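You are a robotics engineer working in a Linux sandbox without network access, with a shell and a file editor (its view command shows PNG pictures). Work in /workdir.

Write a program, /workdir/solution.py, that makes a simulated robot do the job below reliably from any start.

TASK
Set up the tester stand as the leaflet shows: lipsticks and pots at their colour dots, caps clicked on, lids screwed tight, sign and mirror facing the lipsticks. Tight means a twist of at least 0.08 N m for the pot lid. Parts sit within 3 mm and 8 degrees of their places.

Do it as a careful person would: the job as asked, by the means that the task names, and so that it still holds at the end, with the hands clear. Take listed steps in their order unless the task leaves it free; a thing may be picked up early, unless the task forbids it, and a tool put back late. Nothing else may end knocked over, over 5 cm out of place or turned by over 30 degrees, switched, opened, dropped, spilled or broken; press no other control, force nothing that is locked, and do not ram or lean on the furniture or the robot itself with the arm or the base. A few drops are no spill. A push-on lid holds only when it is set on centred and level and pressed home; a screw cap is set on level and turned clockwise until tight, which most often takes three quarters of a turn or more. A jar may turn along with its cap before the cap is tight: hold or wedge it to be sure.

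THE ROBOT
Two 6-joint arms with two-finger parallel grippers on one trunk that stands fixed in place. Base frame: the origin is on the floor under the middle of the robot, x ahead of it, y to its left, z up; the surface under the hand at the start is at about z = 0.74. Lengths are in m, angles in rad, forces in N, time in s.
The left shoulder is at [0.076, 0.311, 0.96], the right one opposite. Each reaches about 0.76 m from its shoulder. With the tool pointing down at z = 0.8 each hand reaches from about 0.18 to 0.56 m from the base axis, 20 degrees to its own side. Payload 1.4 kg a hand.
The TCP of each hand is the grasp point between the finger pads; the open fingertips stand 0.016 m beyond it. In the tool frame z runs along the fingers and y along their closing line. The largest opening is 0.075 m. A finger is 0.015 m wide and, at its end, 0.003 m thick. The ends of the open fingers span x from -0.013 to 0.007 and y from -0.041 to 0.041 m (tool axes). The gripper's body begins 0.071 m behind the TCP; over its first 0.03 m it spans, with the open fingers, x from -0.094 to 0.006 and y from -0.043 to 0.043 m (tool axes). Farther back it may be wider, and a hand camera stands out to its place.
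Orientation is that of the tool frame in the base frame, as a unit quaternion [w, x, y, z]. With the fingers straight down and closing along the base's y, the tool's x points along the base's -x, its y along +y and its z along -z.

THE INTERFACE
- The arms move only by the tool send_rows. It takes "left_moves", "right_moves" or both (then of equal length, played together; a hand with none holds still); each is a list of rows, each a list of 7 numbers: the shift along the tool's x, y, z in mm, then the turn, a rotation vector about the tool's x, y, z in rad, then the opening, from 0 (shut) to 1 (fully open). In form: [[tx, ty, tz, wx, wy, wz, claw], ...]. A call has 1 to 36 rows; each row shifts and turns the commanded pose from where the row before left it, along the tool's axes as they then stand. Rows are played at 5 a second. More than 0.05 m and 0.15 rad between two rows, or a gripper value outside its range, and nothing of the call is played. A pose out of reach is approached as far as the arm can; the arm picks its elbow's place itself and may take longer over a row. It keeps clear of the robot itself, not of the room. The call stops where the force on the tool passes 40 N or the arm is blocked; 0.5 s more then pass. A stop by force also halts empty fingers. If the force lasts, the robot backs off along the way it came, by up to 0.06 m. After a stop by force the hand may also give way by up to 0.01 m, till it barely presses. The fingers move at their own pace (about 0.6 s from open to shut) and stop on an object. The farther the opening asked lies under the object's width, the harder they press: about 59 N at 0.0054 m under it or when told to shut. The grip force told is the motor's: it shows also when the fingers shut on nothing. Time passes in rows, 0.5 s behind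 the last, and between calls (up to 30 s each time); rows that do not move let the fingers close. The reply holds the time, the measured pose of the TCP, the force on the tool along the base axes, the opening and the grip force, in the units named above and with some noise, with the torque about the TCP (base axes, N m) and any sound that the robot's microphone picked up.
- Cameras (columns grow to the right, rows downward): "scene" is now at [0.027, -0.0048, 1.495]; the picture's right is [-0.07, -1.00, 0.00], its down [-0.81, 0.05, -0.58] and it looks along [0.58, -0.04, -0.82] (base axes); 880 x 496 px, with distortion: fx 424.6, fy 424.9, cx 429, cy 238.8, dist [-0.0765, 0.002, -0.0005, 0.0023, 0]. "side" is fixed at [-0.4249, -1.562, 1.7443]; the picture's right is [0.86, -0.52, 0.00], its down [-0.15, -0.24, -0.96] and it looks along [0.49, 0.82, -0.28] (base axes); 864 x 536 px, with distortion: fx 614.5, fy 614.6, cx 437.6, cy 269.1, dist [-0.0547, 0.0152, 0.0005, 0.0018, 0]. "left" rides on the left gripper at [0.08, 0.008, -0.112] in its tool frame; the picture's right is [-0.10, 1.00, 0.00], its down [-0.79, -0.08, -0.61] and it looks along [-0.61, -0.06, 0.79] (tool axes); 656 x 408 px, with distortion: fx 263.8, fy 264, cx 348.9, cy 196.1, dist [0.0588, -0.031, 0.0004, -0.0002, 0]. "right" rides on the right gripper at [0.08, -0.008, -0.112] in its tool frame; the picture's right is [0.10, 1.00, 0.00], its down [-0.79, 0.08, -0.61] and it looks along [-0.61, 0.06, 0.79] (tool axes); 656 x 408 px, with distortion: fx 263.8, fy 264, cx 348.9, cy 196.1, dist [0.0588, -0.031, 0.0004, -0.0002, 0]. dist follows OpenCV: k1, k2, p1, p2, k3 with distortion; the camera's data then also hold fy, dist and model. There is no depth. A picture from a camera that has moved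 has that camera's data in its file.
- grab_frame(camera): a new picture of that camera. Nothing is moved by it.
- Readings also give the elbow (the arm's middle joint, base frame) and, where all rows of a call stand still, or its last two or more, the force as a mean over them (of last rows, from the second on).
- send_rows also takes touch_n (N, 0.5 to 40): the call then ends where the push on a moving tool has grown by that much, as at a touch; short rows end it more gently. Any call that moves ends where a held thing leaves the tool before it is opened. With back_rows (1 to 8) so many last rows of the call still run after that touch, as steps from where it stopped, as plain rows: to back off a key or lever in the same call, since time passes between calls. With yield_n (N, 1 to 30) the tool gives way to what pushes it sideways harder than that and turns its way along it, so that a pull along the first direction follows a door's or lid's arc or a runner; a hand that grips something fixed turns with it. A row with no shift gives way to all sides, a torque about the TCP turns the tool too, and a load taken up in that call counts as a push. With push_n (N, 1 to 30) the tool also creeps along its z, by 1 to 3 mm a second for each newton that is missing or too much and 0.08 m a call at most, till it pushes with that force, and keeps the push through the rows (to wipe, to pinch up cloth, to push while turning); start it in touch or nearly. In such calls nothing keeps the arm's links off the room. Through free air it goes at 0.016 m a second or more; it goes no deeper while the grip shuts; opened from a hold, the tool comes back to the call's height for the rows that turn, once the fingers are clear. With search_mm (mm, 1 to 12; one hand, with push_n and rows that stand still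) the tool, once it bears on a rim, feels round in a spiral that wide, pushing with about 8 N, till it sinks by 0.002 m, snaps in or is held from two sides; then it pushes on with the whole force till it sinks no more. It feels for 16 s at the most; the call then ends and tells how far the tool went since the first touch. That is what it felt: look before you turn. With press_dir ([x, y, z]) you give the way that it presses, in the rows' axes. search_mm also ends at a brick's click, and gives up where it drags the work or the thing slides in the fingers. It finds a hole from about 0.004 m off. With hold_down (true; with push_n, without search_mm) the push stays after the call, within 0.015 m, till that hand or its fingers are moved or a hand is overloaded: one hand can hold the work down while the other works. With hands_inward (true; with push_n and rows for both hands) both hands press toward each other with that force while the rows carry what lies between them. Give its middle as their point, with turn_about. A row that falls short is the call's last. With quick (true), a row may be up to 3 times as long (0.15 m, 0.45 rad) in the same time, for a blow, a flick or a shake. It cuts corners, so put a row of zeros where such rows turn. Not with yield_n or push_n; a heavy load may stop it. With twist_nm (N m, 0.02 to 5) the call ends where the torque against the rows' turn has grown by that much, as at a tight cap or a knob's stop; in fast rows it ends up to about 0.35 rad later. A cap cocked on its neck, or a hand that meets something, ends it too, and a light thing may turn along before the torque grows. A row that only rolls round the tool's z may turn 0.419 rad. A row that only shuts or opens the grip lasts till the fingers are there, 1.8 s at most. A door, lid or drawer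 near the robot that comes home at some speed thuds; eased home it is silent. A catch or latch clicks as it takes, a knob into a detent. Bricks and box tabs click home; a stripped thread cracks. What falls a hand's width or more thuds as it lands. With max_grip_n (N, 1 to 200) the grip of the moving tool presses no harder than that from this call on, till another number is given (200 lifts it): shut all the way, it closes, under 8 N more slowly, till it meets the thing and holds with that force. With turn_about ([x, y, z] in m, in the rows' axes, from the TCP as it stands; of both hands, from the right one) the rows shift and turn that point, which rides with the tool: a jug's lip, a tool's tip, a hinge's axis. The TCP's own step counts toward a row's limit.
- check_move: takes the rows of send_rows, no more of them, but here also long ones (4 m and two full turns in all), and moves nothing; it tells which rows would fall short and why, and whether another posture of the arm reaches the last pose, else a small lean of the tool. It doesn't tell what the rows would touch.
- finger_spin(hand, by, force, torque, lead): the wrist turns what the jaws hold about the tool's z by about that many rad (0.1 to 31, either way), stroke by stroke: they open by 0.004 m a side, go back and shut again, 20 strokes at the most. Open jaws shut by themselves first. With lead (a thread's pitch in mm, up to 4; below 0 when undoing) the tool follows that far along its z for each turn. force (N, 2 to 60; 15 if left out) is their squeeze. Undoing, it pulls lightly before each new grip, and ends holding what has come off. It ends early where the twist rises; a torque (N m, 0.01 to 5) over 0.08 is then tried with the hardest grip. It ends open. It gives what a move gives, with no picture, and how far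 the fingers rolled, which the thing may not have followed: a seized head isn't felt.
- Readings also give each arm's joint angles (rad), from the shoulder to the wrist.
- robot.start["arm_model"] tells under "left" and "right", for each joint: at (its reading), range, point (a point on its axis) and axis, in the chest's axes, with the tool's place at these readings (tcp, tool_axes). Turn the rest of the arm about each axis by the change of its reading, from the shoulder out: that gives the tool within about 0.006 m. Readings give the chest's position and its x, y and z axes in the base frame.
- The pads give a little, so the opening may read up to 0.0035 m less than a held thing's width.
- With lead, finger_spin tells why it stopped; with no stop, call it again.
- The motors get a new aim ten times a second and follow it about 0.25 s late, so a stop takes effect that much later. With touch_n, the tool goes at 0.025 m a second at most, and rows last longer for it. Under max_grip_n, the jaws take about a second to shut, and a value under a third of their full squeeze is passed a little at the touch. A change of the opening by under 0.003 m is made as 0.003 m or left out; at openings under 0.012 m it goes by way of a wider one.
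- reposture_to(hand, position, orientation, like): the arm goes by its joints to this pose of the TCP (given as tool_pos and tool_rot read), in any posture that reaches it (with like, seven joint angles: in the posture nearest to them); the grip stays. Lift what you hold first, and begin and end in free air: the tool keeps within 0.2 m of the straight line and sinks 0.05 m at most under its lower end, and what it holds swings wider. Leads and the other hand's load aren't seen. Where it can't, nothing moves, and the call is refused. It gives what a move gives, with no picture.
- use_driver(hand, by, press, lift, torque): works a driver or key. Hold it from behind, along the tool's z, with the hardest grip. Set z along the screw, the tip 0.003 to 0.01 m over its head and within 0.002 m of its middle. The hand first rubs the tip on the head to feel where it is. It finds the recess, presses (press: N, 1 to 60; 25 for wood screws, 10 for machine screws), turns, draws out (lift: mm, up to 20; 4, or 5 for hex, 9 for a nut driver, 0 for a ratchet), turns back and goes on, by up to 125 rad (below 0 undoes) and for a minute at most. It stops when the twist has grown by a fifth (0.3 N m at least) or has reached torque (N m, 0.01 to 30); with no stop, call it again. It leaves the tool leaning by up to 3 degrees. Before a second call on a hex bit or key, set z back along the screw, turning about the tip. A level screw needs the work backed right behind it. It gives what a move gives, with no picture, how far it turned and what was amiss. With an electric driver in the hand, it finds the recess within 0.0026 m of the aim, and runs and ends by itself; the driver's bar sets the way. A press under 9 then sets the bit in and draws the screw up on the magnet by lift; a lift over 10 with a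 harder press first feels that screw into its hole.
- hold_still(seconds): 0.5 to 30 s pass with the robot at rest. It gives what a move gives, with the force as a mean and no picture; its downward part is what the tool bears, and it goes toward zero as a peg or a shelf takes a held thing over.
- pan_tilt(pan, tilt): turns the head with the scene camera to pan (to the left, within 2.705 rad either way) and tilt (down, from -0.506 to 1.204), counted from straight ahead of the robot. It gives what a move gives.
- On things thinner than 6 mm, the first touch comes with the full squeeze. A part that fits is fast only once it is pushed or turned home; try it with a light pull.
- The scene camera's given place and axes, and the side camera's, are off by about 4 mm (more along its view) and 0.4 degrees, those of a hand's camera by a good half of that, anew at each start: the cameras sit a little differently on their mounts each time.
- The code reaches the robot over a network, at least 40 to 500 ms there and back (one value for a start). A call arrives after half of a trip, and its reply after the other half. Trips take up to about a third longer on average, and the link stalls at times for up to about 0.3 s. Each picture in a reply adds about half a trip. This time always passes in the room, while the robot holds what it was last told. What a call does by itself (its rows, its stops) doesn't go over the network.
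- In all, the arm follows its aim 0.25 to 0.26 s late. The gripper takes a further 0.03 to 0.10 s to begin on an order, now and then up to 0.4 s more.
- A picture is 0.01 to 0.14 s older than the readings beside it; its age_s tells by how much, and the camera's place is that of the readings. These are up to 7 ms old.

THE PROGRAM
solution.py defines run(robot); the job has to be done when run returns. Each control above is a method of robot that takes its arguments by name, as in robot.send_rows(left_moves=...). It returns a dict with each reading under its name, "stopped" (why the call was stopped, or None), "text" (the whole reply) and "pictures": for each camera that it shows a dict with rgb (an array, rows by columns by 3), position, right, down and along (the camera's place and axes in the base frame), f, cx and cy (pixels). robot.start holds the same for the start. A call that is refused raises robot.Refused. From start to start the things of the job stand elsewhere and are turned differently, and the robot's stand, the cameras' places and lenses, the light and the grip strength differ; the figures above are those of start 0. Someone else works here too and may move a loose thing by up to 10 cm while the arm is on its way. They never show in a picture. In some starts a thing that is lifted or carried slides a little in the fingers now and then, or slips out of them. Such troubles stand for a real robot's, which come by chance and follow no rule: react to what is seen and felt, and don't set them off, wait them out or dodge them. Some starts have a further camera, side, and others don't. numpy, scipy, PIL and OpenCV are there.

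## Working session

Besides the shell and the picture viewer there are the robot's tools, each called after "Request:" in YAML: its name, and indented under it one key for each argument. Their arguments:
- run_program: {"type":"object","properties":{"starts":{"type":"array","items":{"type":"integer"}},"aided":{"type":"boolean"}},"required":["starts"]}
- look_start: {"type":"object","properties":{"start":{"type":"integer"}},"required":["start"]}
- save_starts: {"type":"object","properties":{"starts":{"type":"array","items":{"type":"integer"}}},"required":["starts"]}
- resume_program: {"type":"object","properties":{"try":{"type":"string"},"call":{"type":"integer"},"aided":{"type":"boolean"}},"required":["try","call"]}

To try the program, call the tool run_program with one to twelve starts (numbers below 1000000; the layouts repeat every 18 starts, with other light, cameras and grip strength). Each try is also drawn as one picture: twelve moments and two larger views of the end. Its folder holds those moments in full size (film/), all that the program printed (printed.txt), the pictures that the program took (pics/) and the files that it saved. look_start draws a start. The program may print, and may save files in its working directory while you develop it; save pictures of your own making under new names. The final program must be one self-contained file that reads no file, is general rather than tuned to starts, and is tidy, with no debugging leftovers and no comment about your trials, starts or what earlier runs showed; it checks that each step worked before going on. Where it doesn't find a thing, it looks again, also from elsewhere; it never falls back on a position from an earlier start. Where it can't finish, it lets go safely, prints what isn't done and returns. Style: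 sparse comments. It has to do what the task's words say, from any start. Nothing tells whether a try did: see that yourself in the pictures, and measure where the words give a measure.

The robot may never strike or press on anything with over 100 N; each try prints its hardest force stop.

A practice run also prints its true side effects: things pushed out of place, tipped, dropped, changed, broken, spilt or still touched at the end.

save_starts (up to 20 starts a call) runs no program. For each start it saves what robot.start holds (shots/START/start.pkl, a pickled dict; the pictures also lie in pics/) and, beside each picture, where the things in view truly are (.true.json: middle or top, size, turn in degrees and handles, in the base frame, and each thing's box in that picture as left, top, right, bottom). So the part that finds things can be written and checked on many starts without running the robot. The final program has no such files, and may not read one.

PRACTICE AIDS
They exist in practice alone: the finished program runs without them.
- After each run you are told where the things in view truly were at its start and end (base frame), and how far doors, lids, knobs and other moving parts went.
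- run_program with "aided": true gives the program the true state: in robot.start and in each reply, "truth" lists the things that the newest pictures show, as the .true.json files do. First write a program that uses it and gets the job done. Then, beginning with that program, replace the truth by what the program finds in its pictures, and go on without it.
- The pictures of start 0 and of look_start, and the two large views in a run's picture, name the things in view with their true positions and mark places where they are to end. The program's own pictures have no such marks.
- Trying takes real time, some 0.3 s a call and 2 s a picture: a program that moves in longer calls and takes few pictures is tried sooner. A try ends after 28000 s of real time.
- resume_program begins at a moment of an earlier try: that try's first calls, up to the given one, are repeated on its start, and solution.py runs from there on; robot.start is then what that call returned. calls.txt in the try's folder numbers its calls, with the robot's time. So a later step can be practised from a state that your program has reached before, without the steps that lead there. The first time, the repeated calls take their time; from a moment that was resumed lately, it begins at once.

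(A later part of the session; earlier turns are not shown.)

View /workdir/v/g0.png

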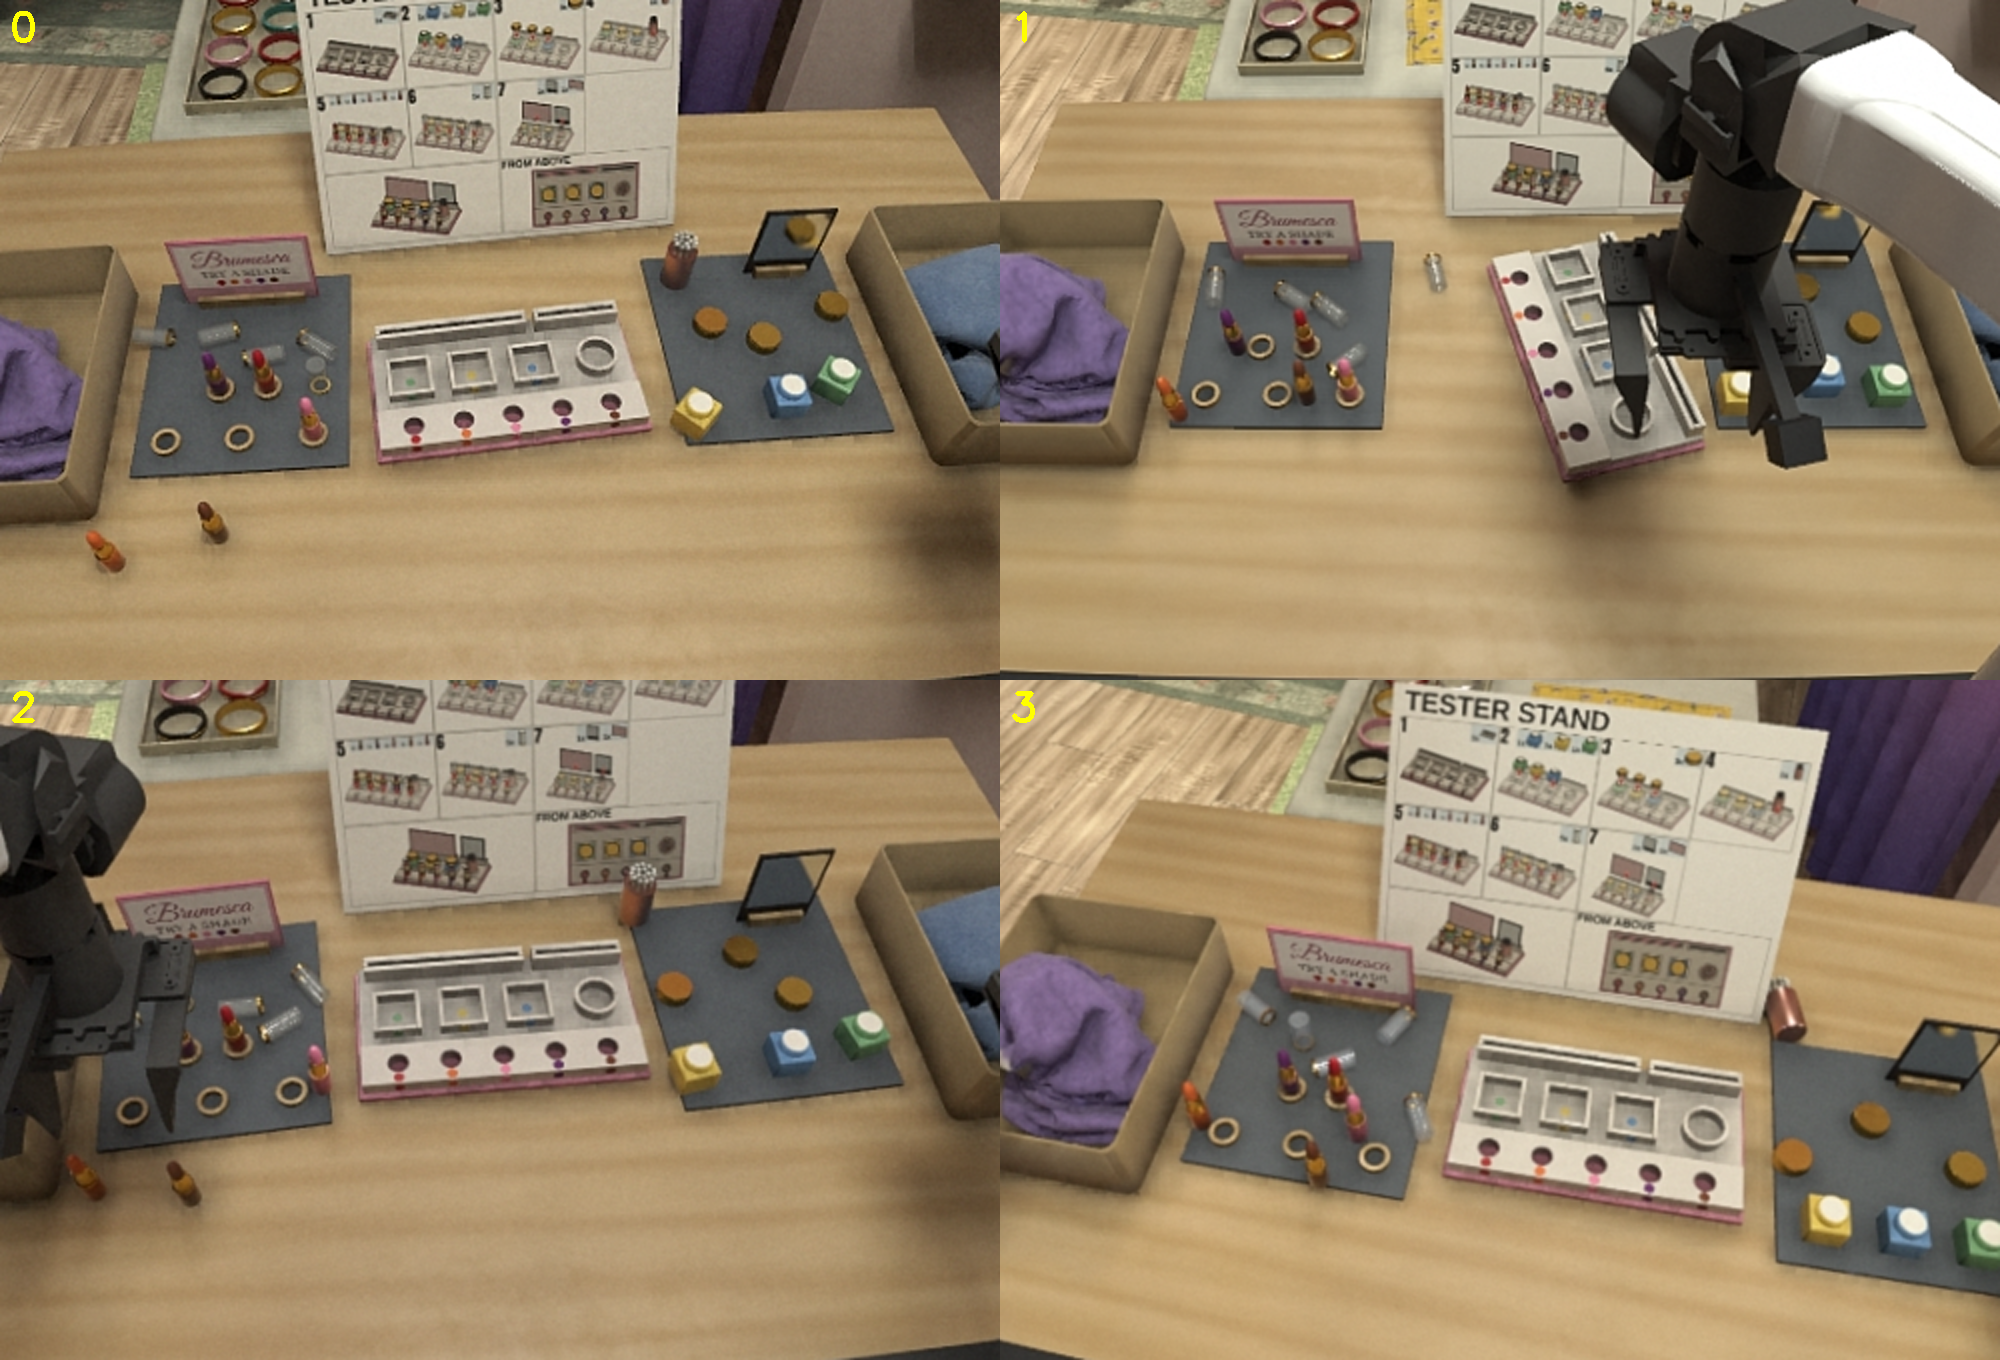

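View /workdir/v/g1.png

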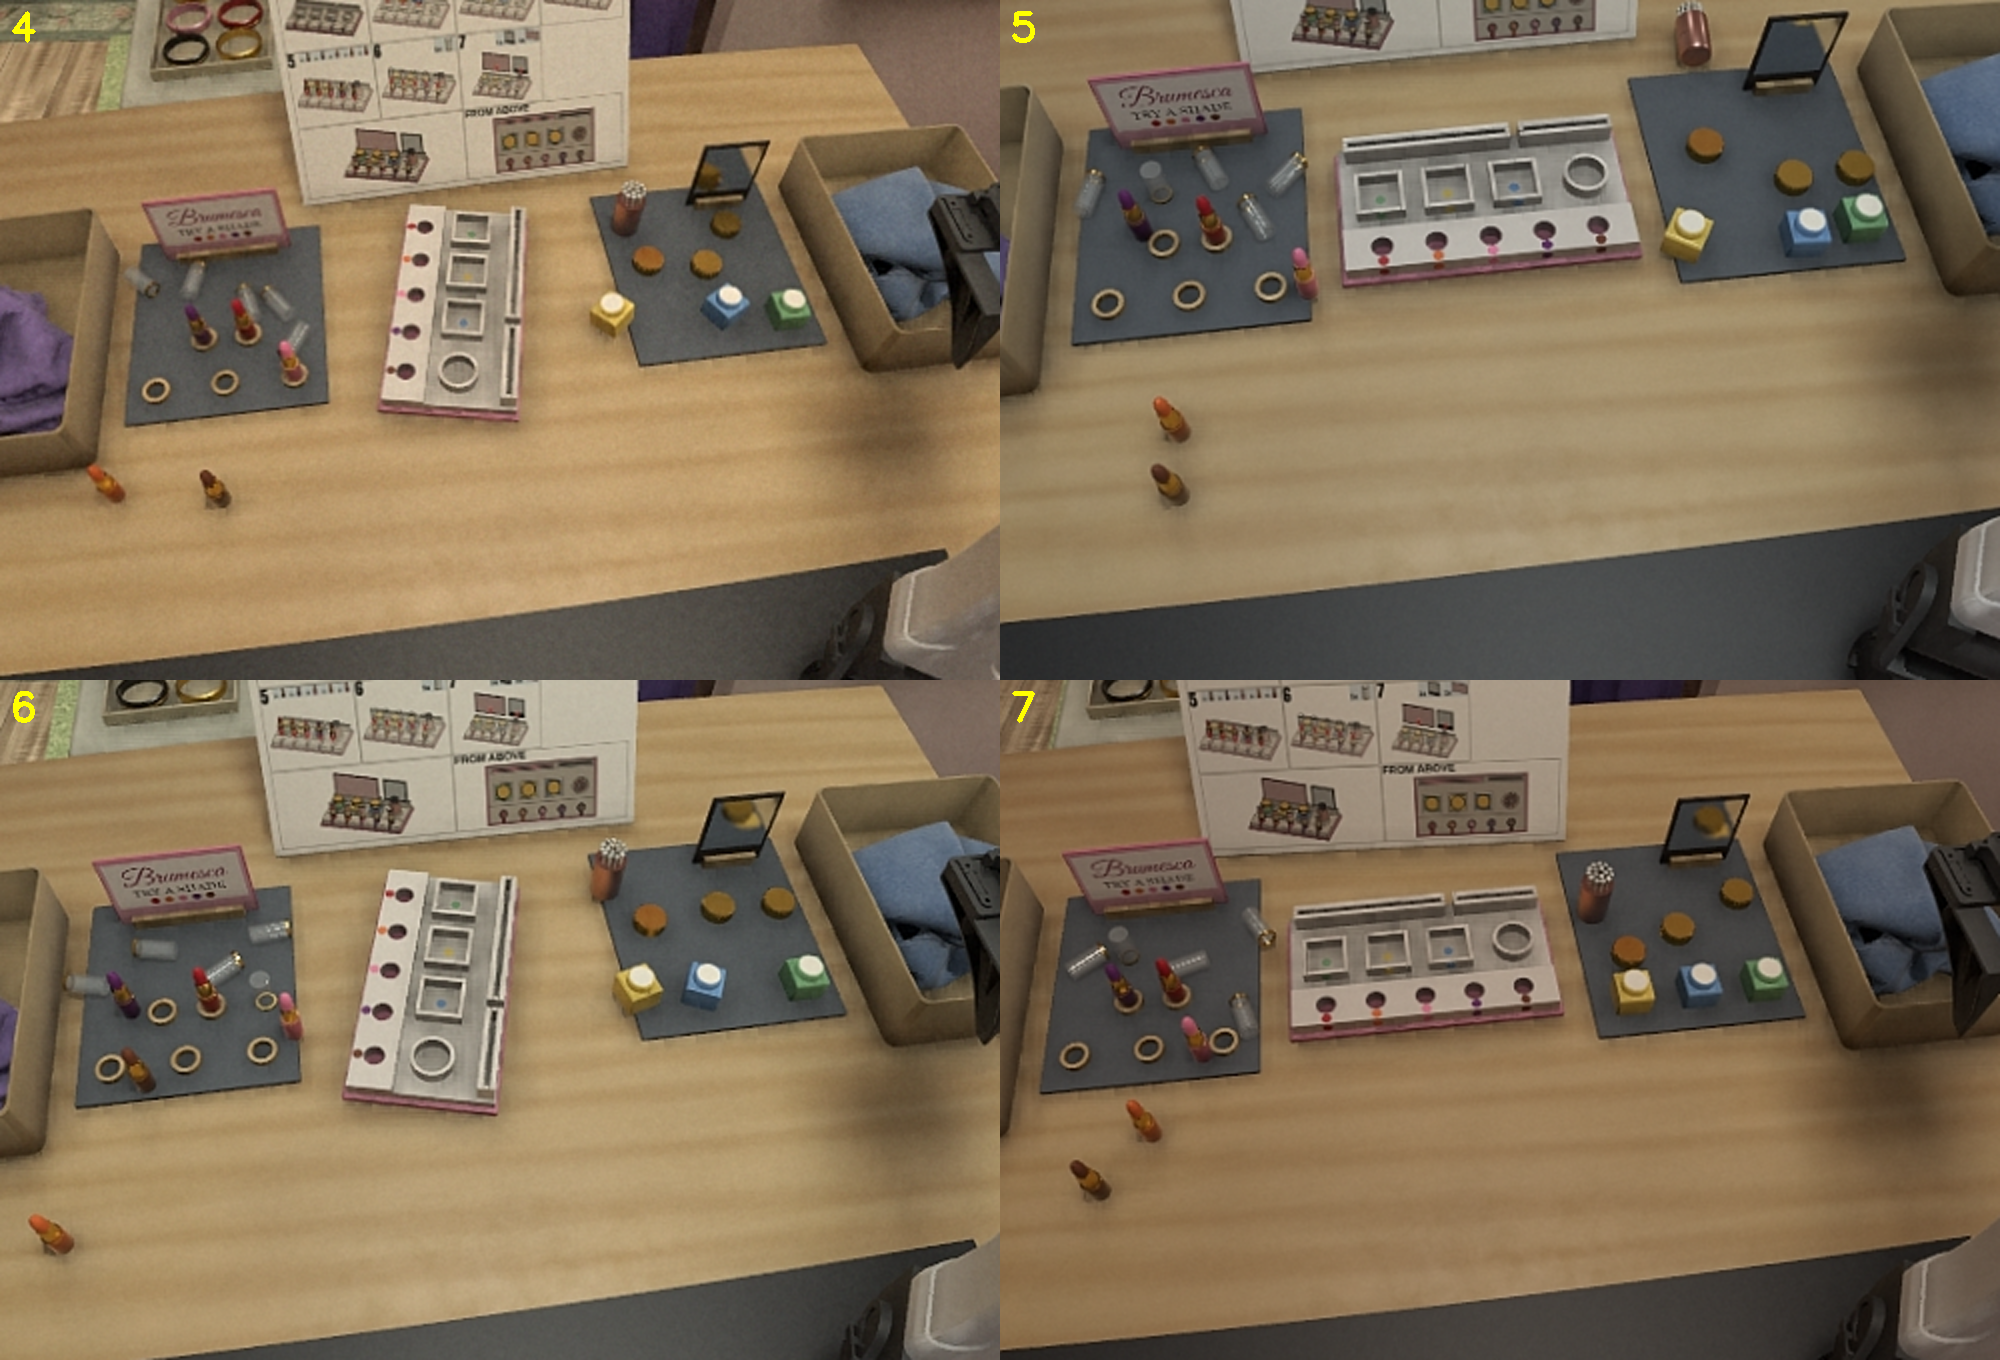

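View /workdir/v/g2.png

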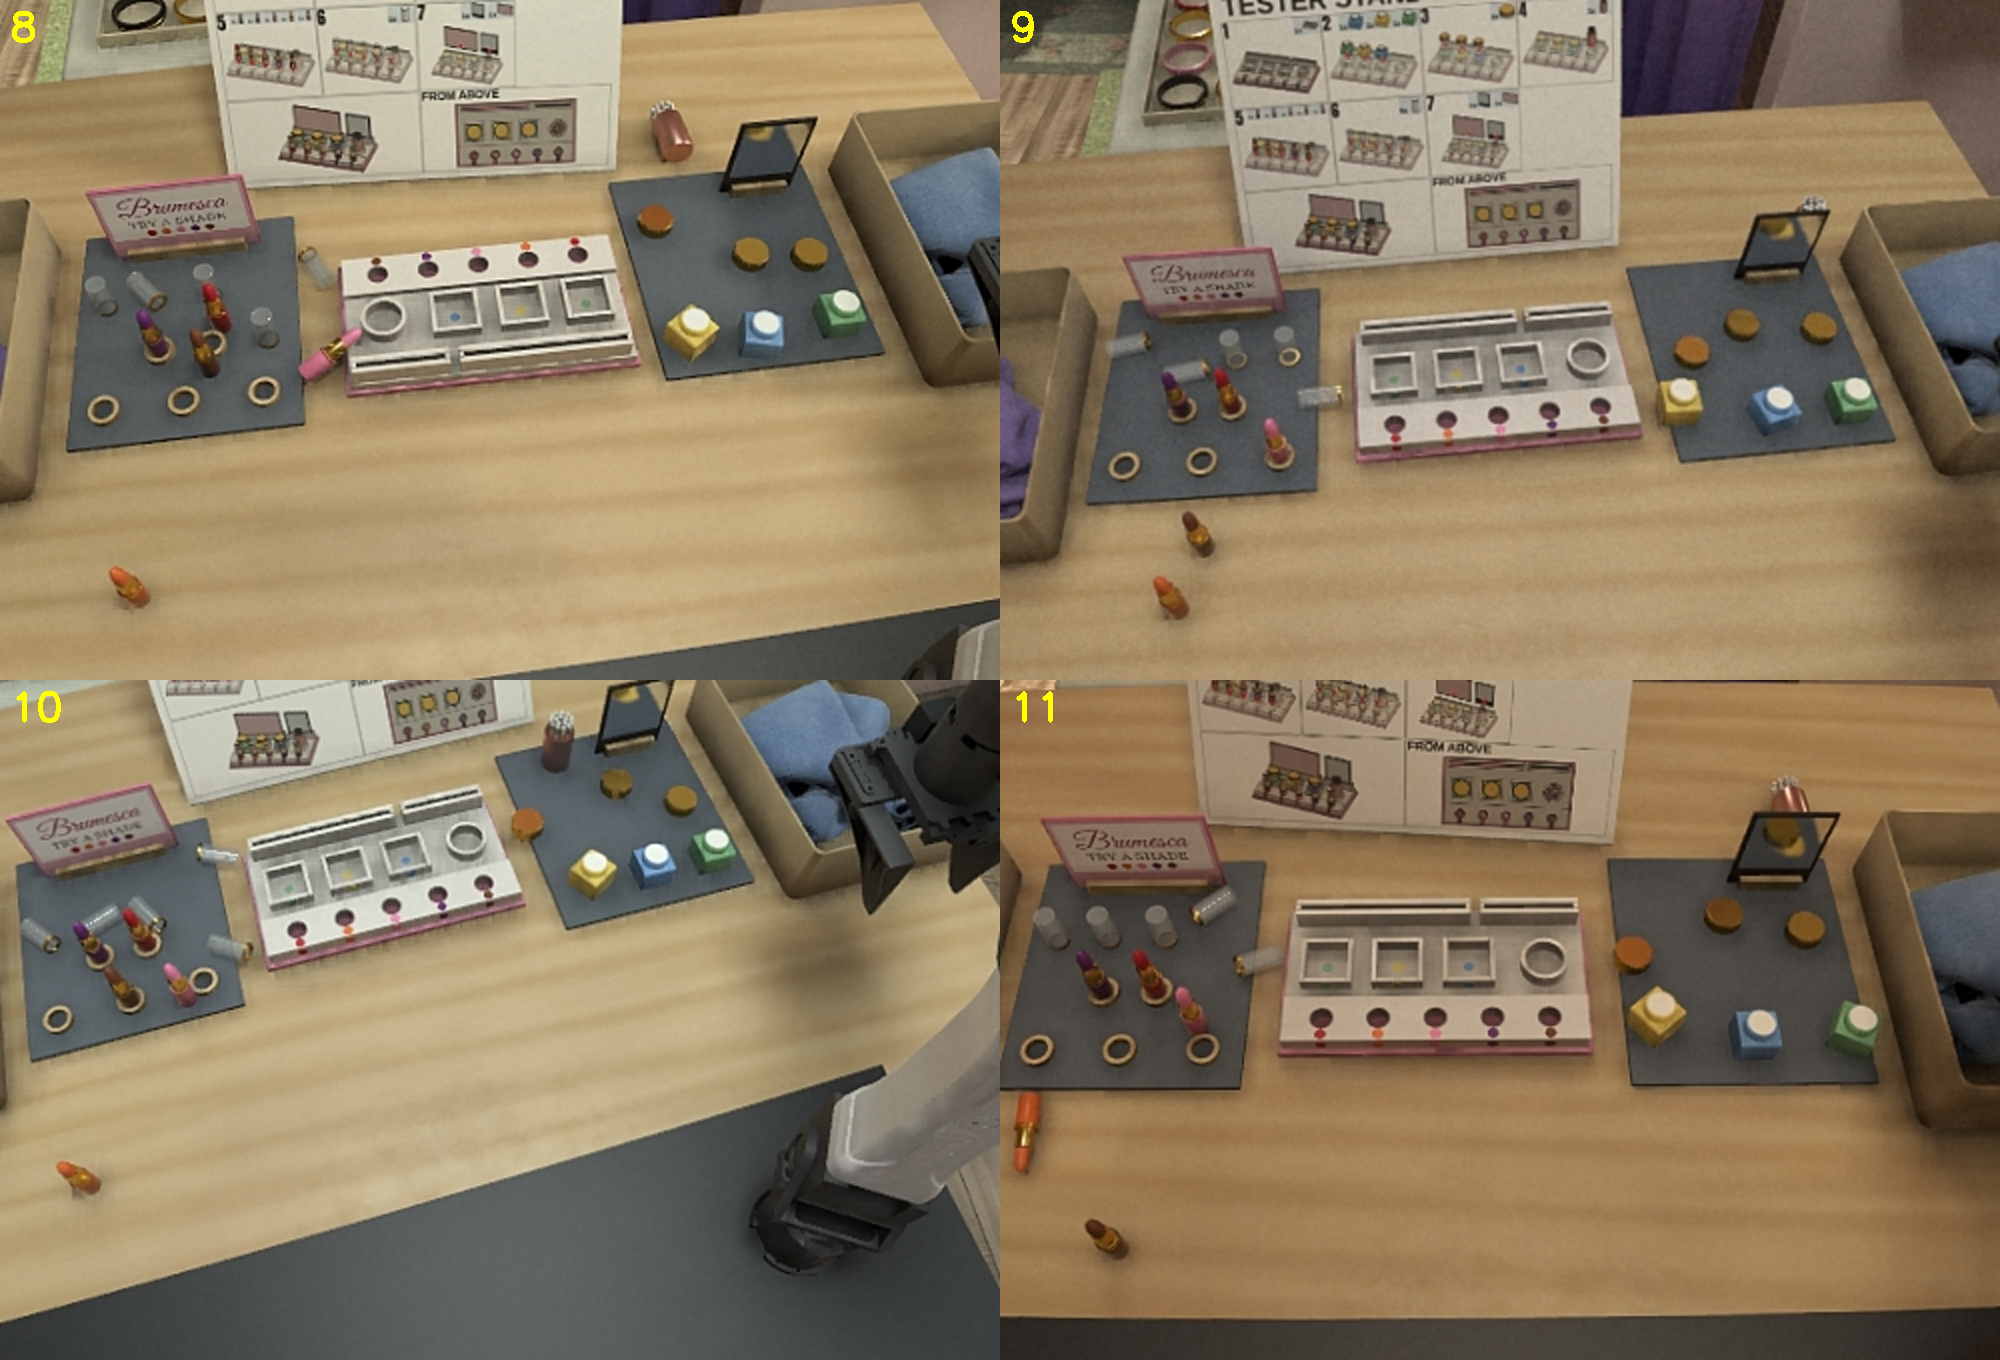

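View /workdir/v/g3.png

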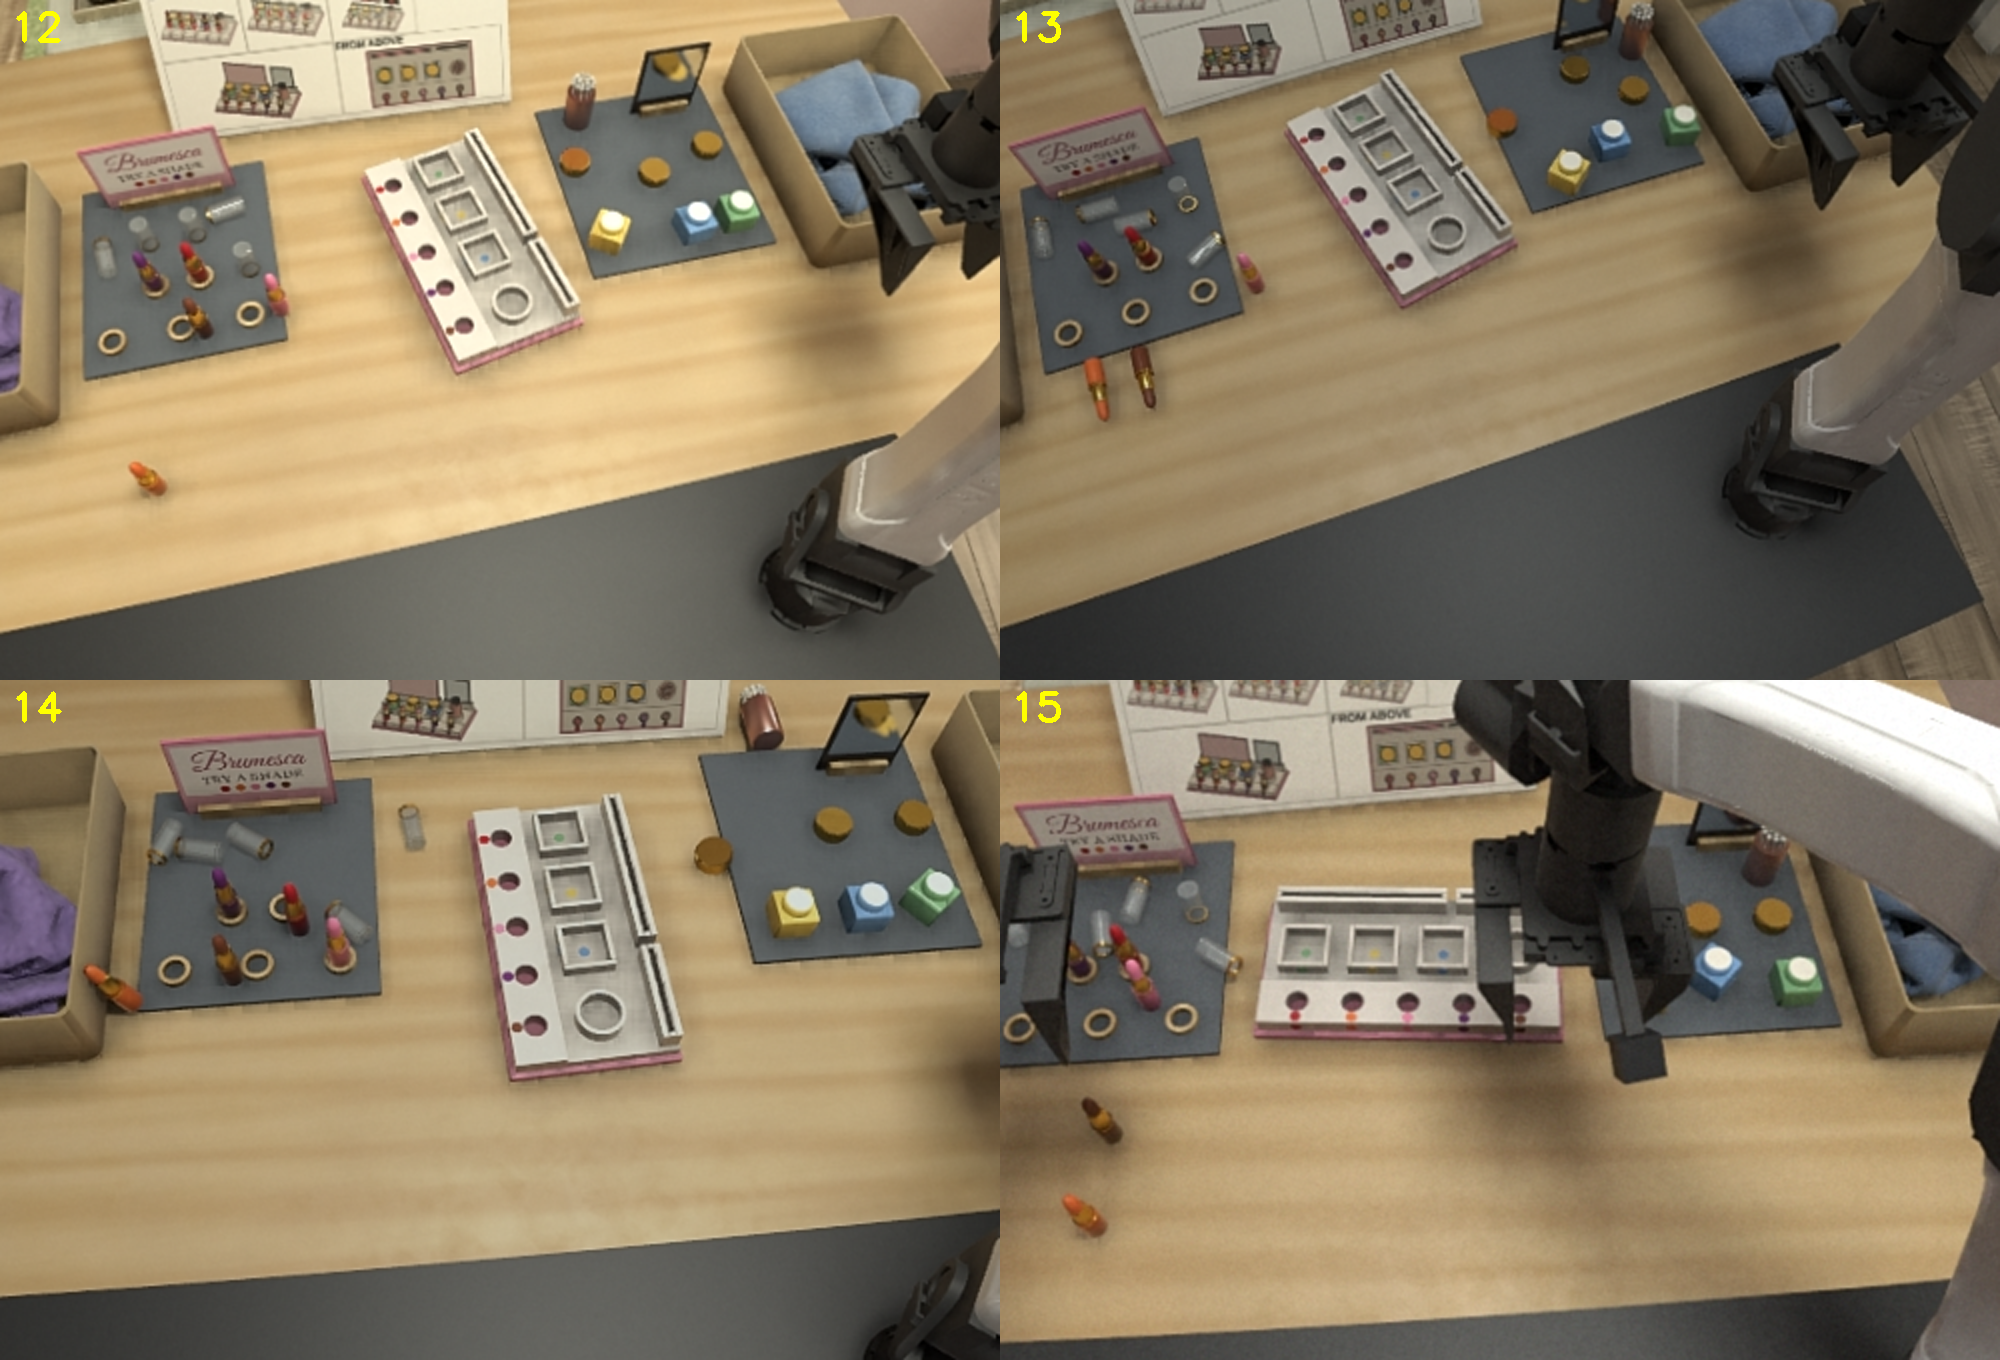

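View /workdir/v/g4.png

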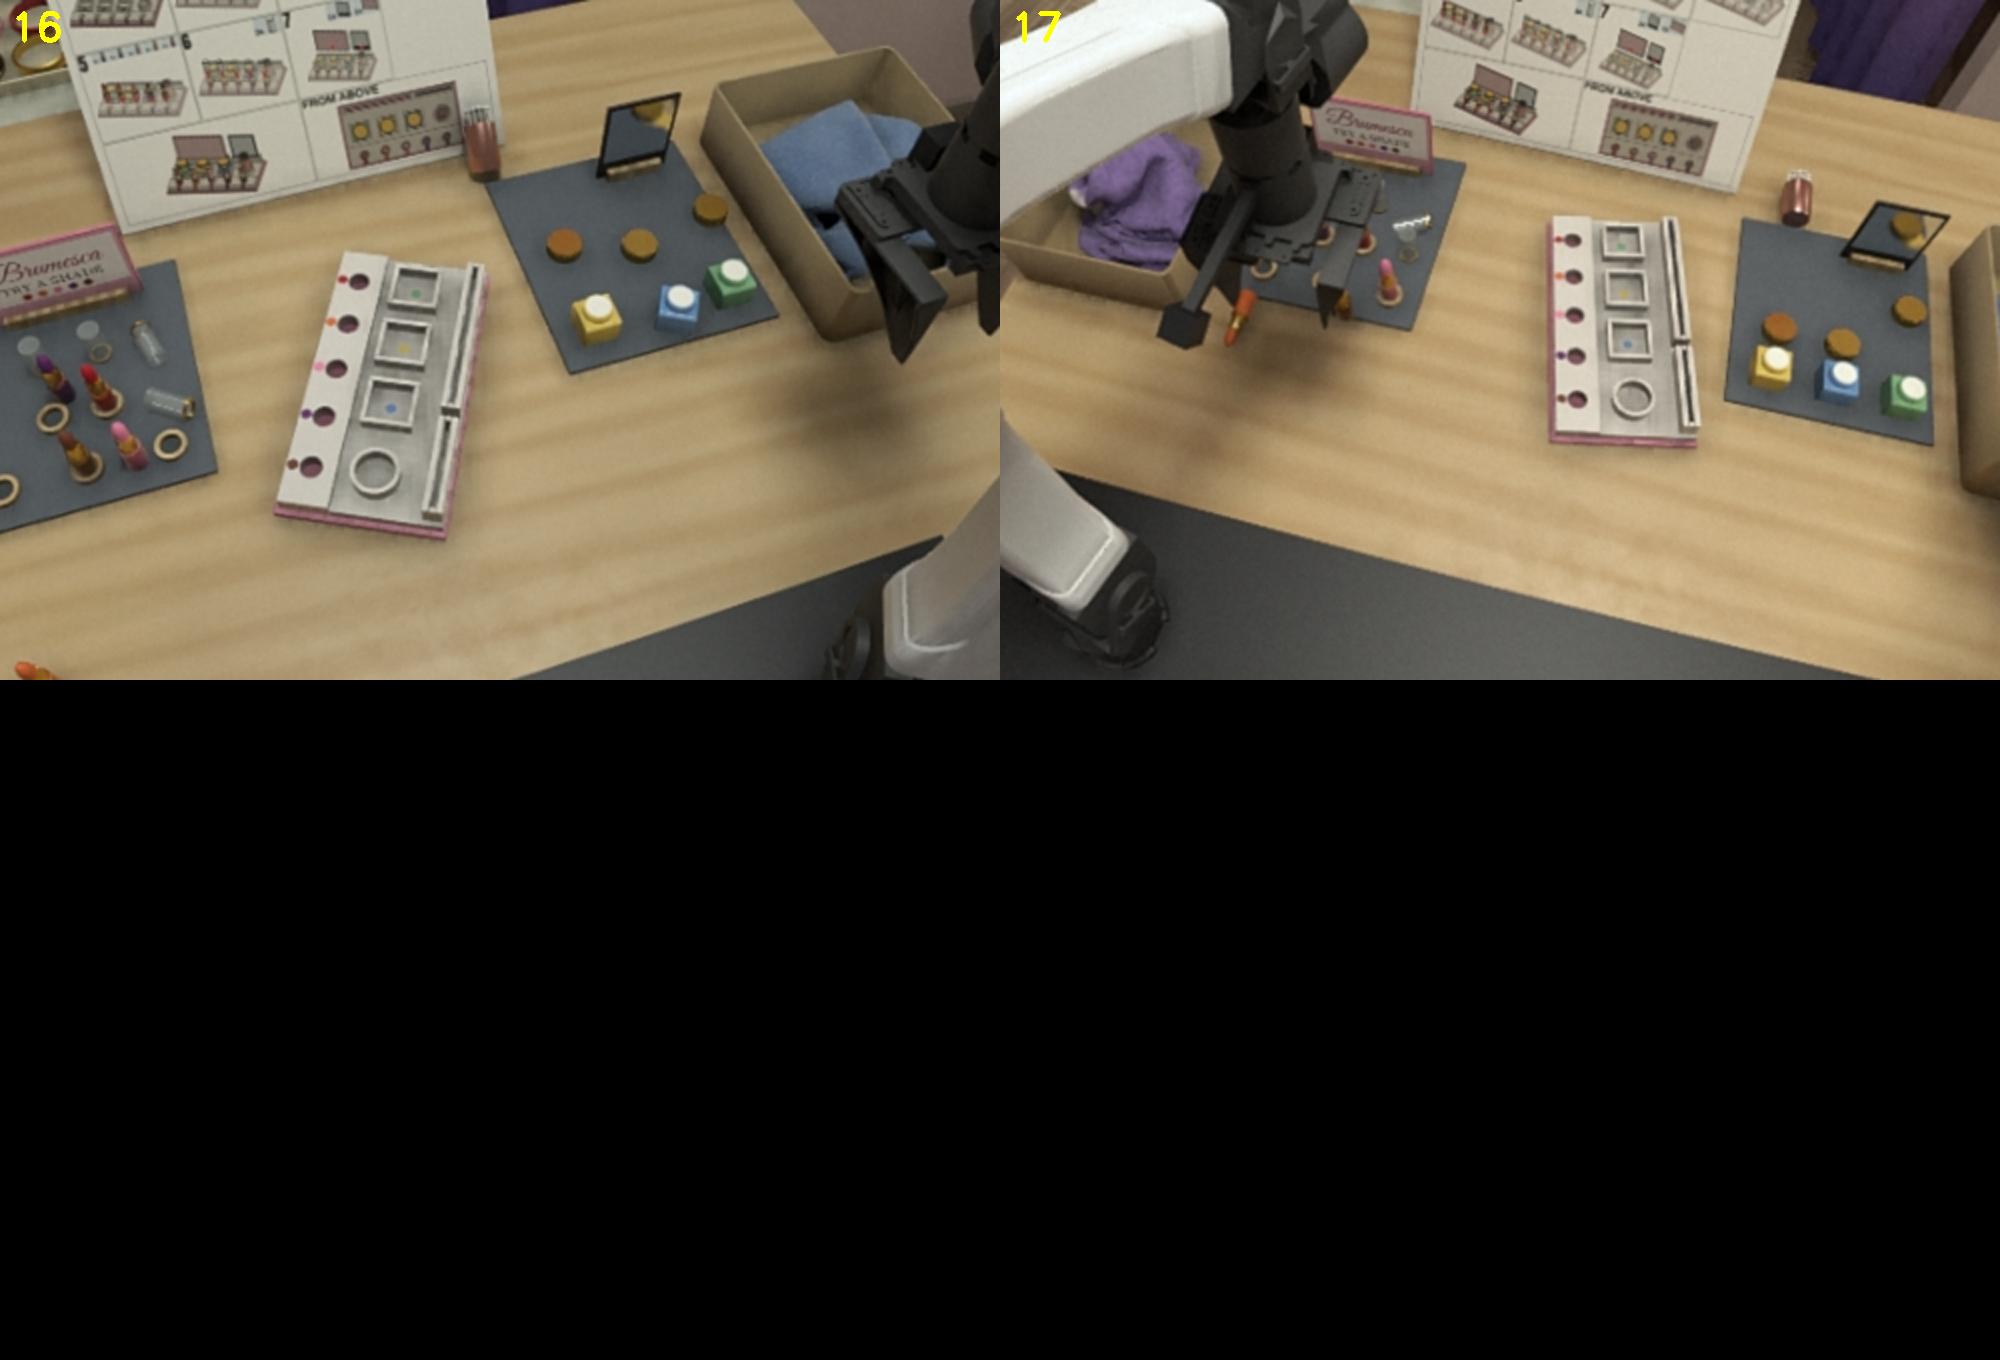

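```bash
cd /workdir; python3 -c "
import pickle, json, numpy as np
for s in range(18):
    t=json.load(open(f'shots/{s}/pics/000_scene.true.json'))
    d=pickle.load(open(f'shots/{s}/start.pkl','rb'))
    th=t['things']
    f=lambda x:'(%d,%d,%d y%d t%d)'%(x['centre'][0]*1000,x['centre'][1]*1000,x['centre'][2]*1000,x['yaw'],x['tilt'])
    print(s,'stand',[f(x) for x in th if 'stand' in x['name']],'cup',[f(x) for x in th if 'cup' in x['name']],'sign',[f(x) for x in th if 'sign' in x['name']],'mir',[f(x) for x in th if 'mirr' in x['name']])
    print('    lip',' '.join(f(x) for x in th if 'tester lip' in x['name']), ' other', [x['name']+f(x) for x in th if x['name'] not in ('tester stand','tester lipstick','cream pot','swab cup','tester sign','tester mirror','lipstick cap') or (x['name']=='cream pot' and x['tilt']>0)])
    p=d['pictures']
    print('    L',d['left_tool_pos'],'R',d['right_tool_pos'],'sh',d['arm_model']['left']['point'][0],d['chest position'],'head',d['head pan, tilt'],p['scene']['position'],{k:(v['rgb'].shape[:2],v['f']) for k,v in p.items() if k!='right'})
"
```

```text
0 stand ['(519,-83,760 y-86 t0)'] cup ['(650,-292,780 y-179 t0)'] sign ['(655,190,796 y-90 t0)'] mir ['(655,-415,796 y-90 t0)']
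    lip (530,165,780 y-90 t0) (346,301,774 y80 t0) (470,115,780 y-90 t0) (530,215,780 y-90 t0) (369,204,774 y170 t0)  other []
    L [0.2551, 0.4677, 0.961] R [0.2656, -0.4571, 0.9598] sh [0.06, 0.3, -0.0409] [-0.0002, 0.0001, 0.9599] head [-0.066, 0.955] [ 0.027  -0.0048  1.495 ] {'scene': ((496, 880), 424.6), 'left': ((408, 656), 263.8), 'side': ((536, 864), 614.5)}
1 stand ['(528,-136,760 y-165 t0)'] cup ['(602,-315,780 y125 t0)'] sign ['(655,190,796 y-90 t0)'] mir ['(655,-415,796 y-90 t0)']
    lip (530,165,780 y-90 t0) (448,290,780 y177 t0) (470,115,780 y-90 t0) (530,240,780 y38 t0) (468,159,780 y-109 t0)  other []
    L [0.2631, 0.4602, 1.0083] R [0.2956, -0.1509, 1.0107] sh [0.06, 0.3, -0.0409] [-0.0001, -0.0001, 0.9599] head [0.005, 0.986] [2.5200e-02 3.0000e-04 1.4926e+00] {'scene': ((496, 880), 421.6), 'left': ((408, 656), 263.8), 'side': ((536, 864), 561.5)}
2 stand ['(540,-90,760 y-90 t0)'] cup ['(669,-253,780 y-175 t0)'] sign ['(659,197,796 y-87 t0)'] mir ['(653,-403,796 y-88 t0)']
    lip (536,165,780 y-87 t0) (395,291,774 y166 t0) (483,83,780 y-9 t0) (533,215,780 y-87 t0) (382,204,774 y51 t0)  other []
    L [0.3409, 0.1971, 0.9632] R [0.2655, -0.4568, 0.9601] sh [0.06, 0.3, -0.0409] [0.0, 0.0001, 0.9602] head [-0.091, 0.976] [ 0.0255 -0.0064  1.4934] {'scene': ((496, 880), 458.9), 'left': ((408, 656), 263.8), 'side': ((536, 864), 309.5)}
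3 stand ['(490,-40,760 y-90 t0)'] cup ['(671,-221,757 y101 t90)'] sign ['(605,240,796 y-90 t0)'] mir ['(605,-365,796 y-90 t0)']
    lip (480,215,780 y-90 t0) (428,341,780 y149 t0) (443,187,780 y72 t0) (480,265,780 y-90 t0) (389,211,780 y142 t0)  other []
    L [0.2417, 0.4858, 0.9599] R [0.277, -0.4394, 0.96] sh [0.06, 0.3, -0.0409] [-0.0, -0.0, 0.96] head [0.18, 0.923] [0.0277 0.0133 1.4973] {'scene': ((496, 880), 450.1), 'left': ((408, 656), 263.8), 'side': ((536, 864), 462.7)}
4 stand ['(537,-73,760 y168 t0)'] cup ['(629,-290,780 y-130 t0)'] sign ['(655,190,796 y-90 t0)'] mir ['(655,-415,796 y-90 t0)']
    lip (530,165,780 y-90 t0) (358,303,774 y-107 t0) (470,115,780 y-90 t0) (530,215,780 y-90 t0) (339,194,774 y-140 t0)  other ['cream pot(498,-241,762 y130 t9)']
    L [0.2577, 0.4691, 0.9606] R [0.2665, -0.4553, 1.0035] sh [0.06, 0.3, -0.0409] [-0.0, -0.0, 0.96] head [-0.131, 1.019] [ 0.0224 -0.009   1.4903] {'scene': ((496, 880), 397.8), 'left': ((408, 656), 263.8), 'side': ((536, 864), 343.4)}
5 stand ['(540,-90,760 y-90 t0)'] cup ['(730,-338,757 y82 t90)'] sign ['(655,190,796 y-90 t0)'] mir ['(655,-415,796 y-90 t0)']
    lip (530,165,780 y-90 t0) (339,199,774 y-159 t0) (464,81,780 y149 t0) (546,236,780 y116 t0) (283,199,774 y-158 t0)  other []
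    L [0.2572, 0.4682, 0.9601] R [0.2651, -0.4548, 1.0102] sh [0.06, 0.3, -0.0409] [0.0001, 0.0, 0.9599] head [-0.113, 1.105] [ 0.0201 -0.0074  1.4785] {'scene': ((496, 880), 472.8), 'left': ((408, 656), 263.8), 'side': ((536, 864), 434.2)}
6 stand ['(526,-65,760 y165 t0)'] cup ['(629,-266,780 y87 t0)'] sign ['(655,190,796 y-90 t0)'] mir ['(655,-415,796 y-90 t0)']
    lip (530,165,780 y-90 t0) (300,301,774 y-157 t0) (489,83,780 y-69 t0) (537,248,780 y-138 t0) (449,229,780 y110 t0)  other []
    L [0.2552, 0.4744, 1.0204] R [0.2717, -0.4521, 1.0014] sh [0.06, 0.3, -0.0409] [-0.0, 0.0, 0.96] head [-0.138, 1.025] [ 0.0221 -0.0095  1.49  ] {'scene': ((496, 880), 437.4), 'left': ((408, 656), 263.8), 'side': ((536, 864), 342.2)}
7 stand ['(540,-40,760 y-90 t0)'] cup ['(592,-233,780 y-174 t0)'] sign ['(655,240,796 y-90 t0)'] mir ['(655,-365,796 y-90 t0)']
    lip (530,215,780 y-90 t0) (380,234,774 y-12 t0) (459,186,780 y45 t0) (530,265,780 y-90 t0) (327,280,774 y-132 t0)  other []
    L [0.2439, 0.4821, 0.9594] R [0.2754, -0.44, 1.0037] sh [0.06, 0.3, -0.0409] [-0.0001, -0.0001, 0.9601] head [-0.117, 1.045] [ 0.0209 -0.0079  1.4887] {'scene': ((496, 880), 430.0), 'left': ((408, 656), 263.8), 'side': ((536, 864), 383.3)}
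8 stand ['(530,-101,760 y89 t0)'] cup ['(742,-342,757 y92 t90)'] sign ['(655,190,796 y-90 t0)'] mir ['(655,-415,796 y-90 t0)']
    lip (552,155,780 y-80 t0) (290,227,774 y-30 t0) (498,49,761 y-124 t68) (530,215,780 y-90 t0) (503,166,780 y-61 t0)  other []
    L [0.2585, 0.4638, 0.9607] R [0.2635, -0.4594, 0.9611] sh [0.06, 0.3, -0.0409] [-0.0001, -0.0001, 0.9601] head [-0.131, 1.018] [ 0.0226 -0.0091  1.4905] {'scene': ((496, 880), 464.1), 'left': ((408, 656), 263.8), 'side': ((536, 864), 441.0)}
9 stand ['(540,-90,760 y-90 t0)'] cup ['(702,-467,774 y42 t0)'] sign ['(663,193,796 y-91 t0)'] mir ['(655,-415,796 y-90 t0)']
    lip (537,171,780 y-91 t0) (335,211,774 y13 t0) (476,122,780 y-91 t0) (538,221,780 y-91 t0) (392,192,774 y-69 t0)  other []
    L [0.2601, 0.4654, 0.9599] R [0.265, -0.458, 0.9604] sh [0.06, 0.3, -0.0409] [-0.0, 0.0001, 0.9601] head [-0.098, 0.937] [ 0.0279 -0.0073  1.4963] {'scene': ((496, 880), 449.0), 'left': ((408, 656), 263.8), 'side': ((536, 864), 516.7)}
10 stand ['(540,-90,760 y-90 t0)'] cup ['(644,-326,780 y-156 t0)'] sign ['(655,190,796 y-90 t0)'] mir ['(645,-416,796 y-90 t0)']
    lip (530,165,780 y-90 t0) (293,255,774 y-30 t0) (456,134,780 y25 t0) (530,215,780 y-90 t0) (470,190,780 y-90 t0)  other []
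    L [0.2594, 0.4636, 0.9896] R [0.2654, -0.4614, 0.9607] sh [0.06, 0.3, -0.0409] [0.0001, -0.0, 0.96] head [-0.293, 1.131] [ 0.0128 -0.0178  1.483 ] {'scene': ((496, 880), 411.9), 'left': ((408, 656), 263.8), 'side': ((536, 864), 483.0)}
11 stand ['(490,10,760 y-90 t0)'] cup ['(690,-353,757 y-88 t90)'] sign ['(605,290,796 y-90 t0)'] mir ['(605,-315,796 y-90 t0)']
    lip (480,265,780 y-90 t0) (341,360,749 y-86 t90) (442,222,780 y56 t0) (480,315,780 y-90 t0) (243,267,774 y-79 t0)  other []
    L [0.2261, 0.5008, 1.0106] R [0.2878, -0.4168, 0.9587] sh [0.06, 0.3, -0.0409] [0.0001, 0.0002, 0.96] head [-0.009, 1.07] [ 1.970e-02 -6.000e-04  1.487e+00] {'scene': ((496, 880), 473.8), 'left': ((408, 656), 263.8), 'side': ((536, 864), 455.7)}
12 stand ['(505,-132,760 y-169 t0)'] cup ['(657,-306,780 y-140 t0)'] sign ['(655,190,796 y-90 t0)'] mir ['(655,-415,796 y-90 t0)']
    lip (530,165,780 y-90 t0) (301,229,774 y64 t0) (471,82,780 y-121 t0) (530,215,780 y-90 t0) (462,166,780 y-163 t0)  other []
    L [0.2651, 0.4575, 0.962] R [0.2574, -0.4663, 0.9611] sh [0.06, 0.3, -0.0409] [-0.0001, -0.0, 0.9603] head [-0.22, 1.108] [ 0.0156 -0.0138  1.4845] {'scene': ((496, 880), 397.5), 'left': ((408, 656), 263.8), 'side': ((536, 864), 401.0)}
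13 stand ['(534,-123,760 y-167 t0)'] cup ['(633,-466,780 y-100 t0)'] sign ['(655,190,796 y-90 t0)'] mir ['(668,-413,796 y-90 t0)']
    lip (530,165,780 y-90 t0) (395,244,749 y92 t90) (462,60,774 y-115 t0) (530,215,780 y-90 t0) (392,195,749 y-89 t90)  other []
    L [0.2643, 0.4628, 1.0119] R [0.2597, -0.4629, 0.9609] sh [0.06, 0.3, -0.0409] [-0.0001, -0.0, 0.9599] head [-0.344, 1.166] [ 0.0095 -0.0198  1.481 ] {'scene': ((496, 880), 388.0), 'left': ((408, 656), 263.8), 'side': ((536, 864), 331.1)}
14 stand ['(480,-145,760 y-178 t0)'] cup ['(721,-380,757 y-90 t90)'] sign ['(654,137,796 y-90 t0)'] mir ['(655,-465,796 y-90 t0)']
    lip (507,100,780 y91 t0) (443,261,778 y-179 t18) (468,63,780 y-90 t0) (529,163,780 y-90 t0) (460,160,780 y68 t0)  other []
    L [0.2773, 0.4457, 1.0026] R [0.2491, -0.4787, 0.962] sh [0.06, 0.3, -0.0409] [-0.0001, -0.0001, 0.96] head [-0.091, 1.108] [ 0.0168 -0.0057  1.4845] {'scene': ((496, 880), 475.6), 'left': ((408, 656), 263.8), 'side': ((536, 864), 415.3)}
15 stand ['(512,4,760 y-95 t0)'] cup ['(603,-347,780 y163 t0)'] sign ['(655,290,796 y-90 t0)'] mir ['(646,-321,796 y-90 t0)']
    lip (530,265,780 y-90 t0) (280,275,774 y93 t0) (491,246,780 y-8 t0) (530,315,780 y-90 t0) (363,270,774 y-178 t0)  other []
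    L [0.3045, 0.254, 0.9968] R [0.3198, -0.1024, 0.9635] sh [0.06, 0.3, -0.0409] [-0.0, 0.0, 0.96] head [-0.063, 1.063] [ 0.0201 -0.0041  1.4874] {'scene': ((496, 880), 471.3), 'left': ((408, 656), 263.8), 'side': ((536, 864), 431.1)}
16 stand ['(471,-97,760 y154 t0)'] cup ['(721,-268,774 y-88 t50)'] sign ['(654,181,796 y-90 t0)'] mir ['(655,-415,796 y-90 t0)']
    lip (529,156,780 y-90 t0) (287,231,774 y-92 t0) (463,136,780 y124 t0) (552,193,780 y-10 t0) (469,180,780 y-90 t0)  other []
    L [0.2623, 0.4635, 0.9972] R [0.2652, -0.4635, 0.9613] sh [0.06, 0.3, -0.0409] [0.0002, 0.0001, 0.9599] head [-0.305, 0.998] [ 0.0212 -0.0212  1.4918] {'scene': ((496, 880), 475.5), 'left': ((408, 656), 263.8), 'side': ((536, 864), 357.9)}
17 stand ['(495,-36,760 y-168 t0)'] cup ['(722,-220,757 y89 t90)'] sign ['(655,290,796 y-90 t0)'] mir ['(655,-315,796 y-90 t0)']
    lip (530,265,780 y-90 t0) (399,369,749 y91 t90) (470,215,780 y-90 t0) (530,315,780 y-90 t0) (436,256,780 y114 t0)  other []
    L [0.3123, 0.2422, 0.9623] R [0.2894, -0.422, 1.0162] sh [0.06, 0.3, -0.0409] [-0.0002, 0.0001, 0.96] head [0.25, 1.075] [0.0174 0.0161 1.4867] {'scene': ((496, 880), 395.2), 'left': ((408, 656), 263.8), 'side': ((536, 864), 413.9)}
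```

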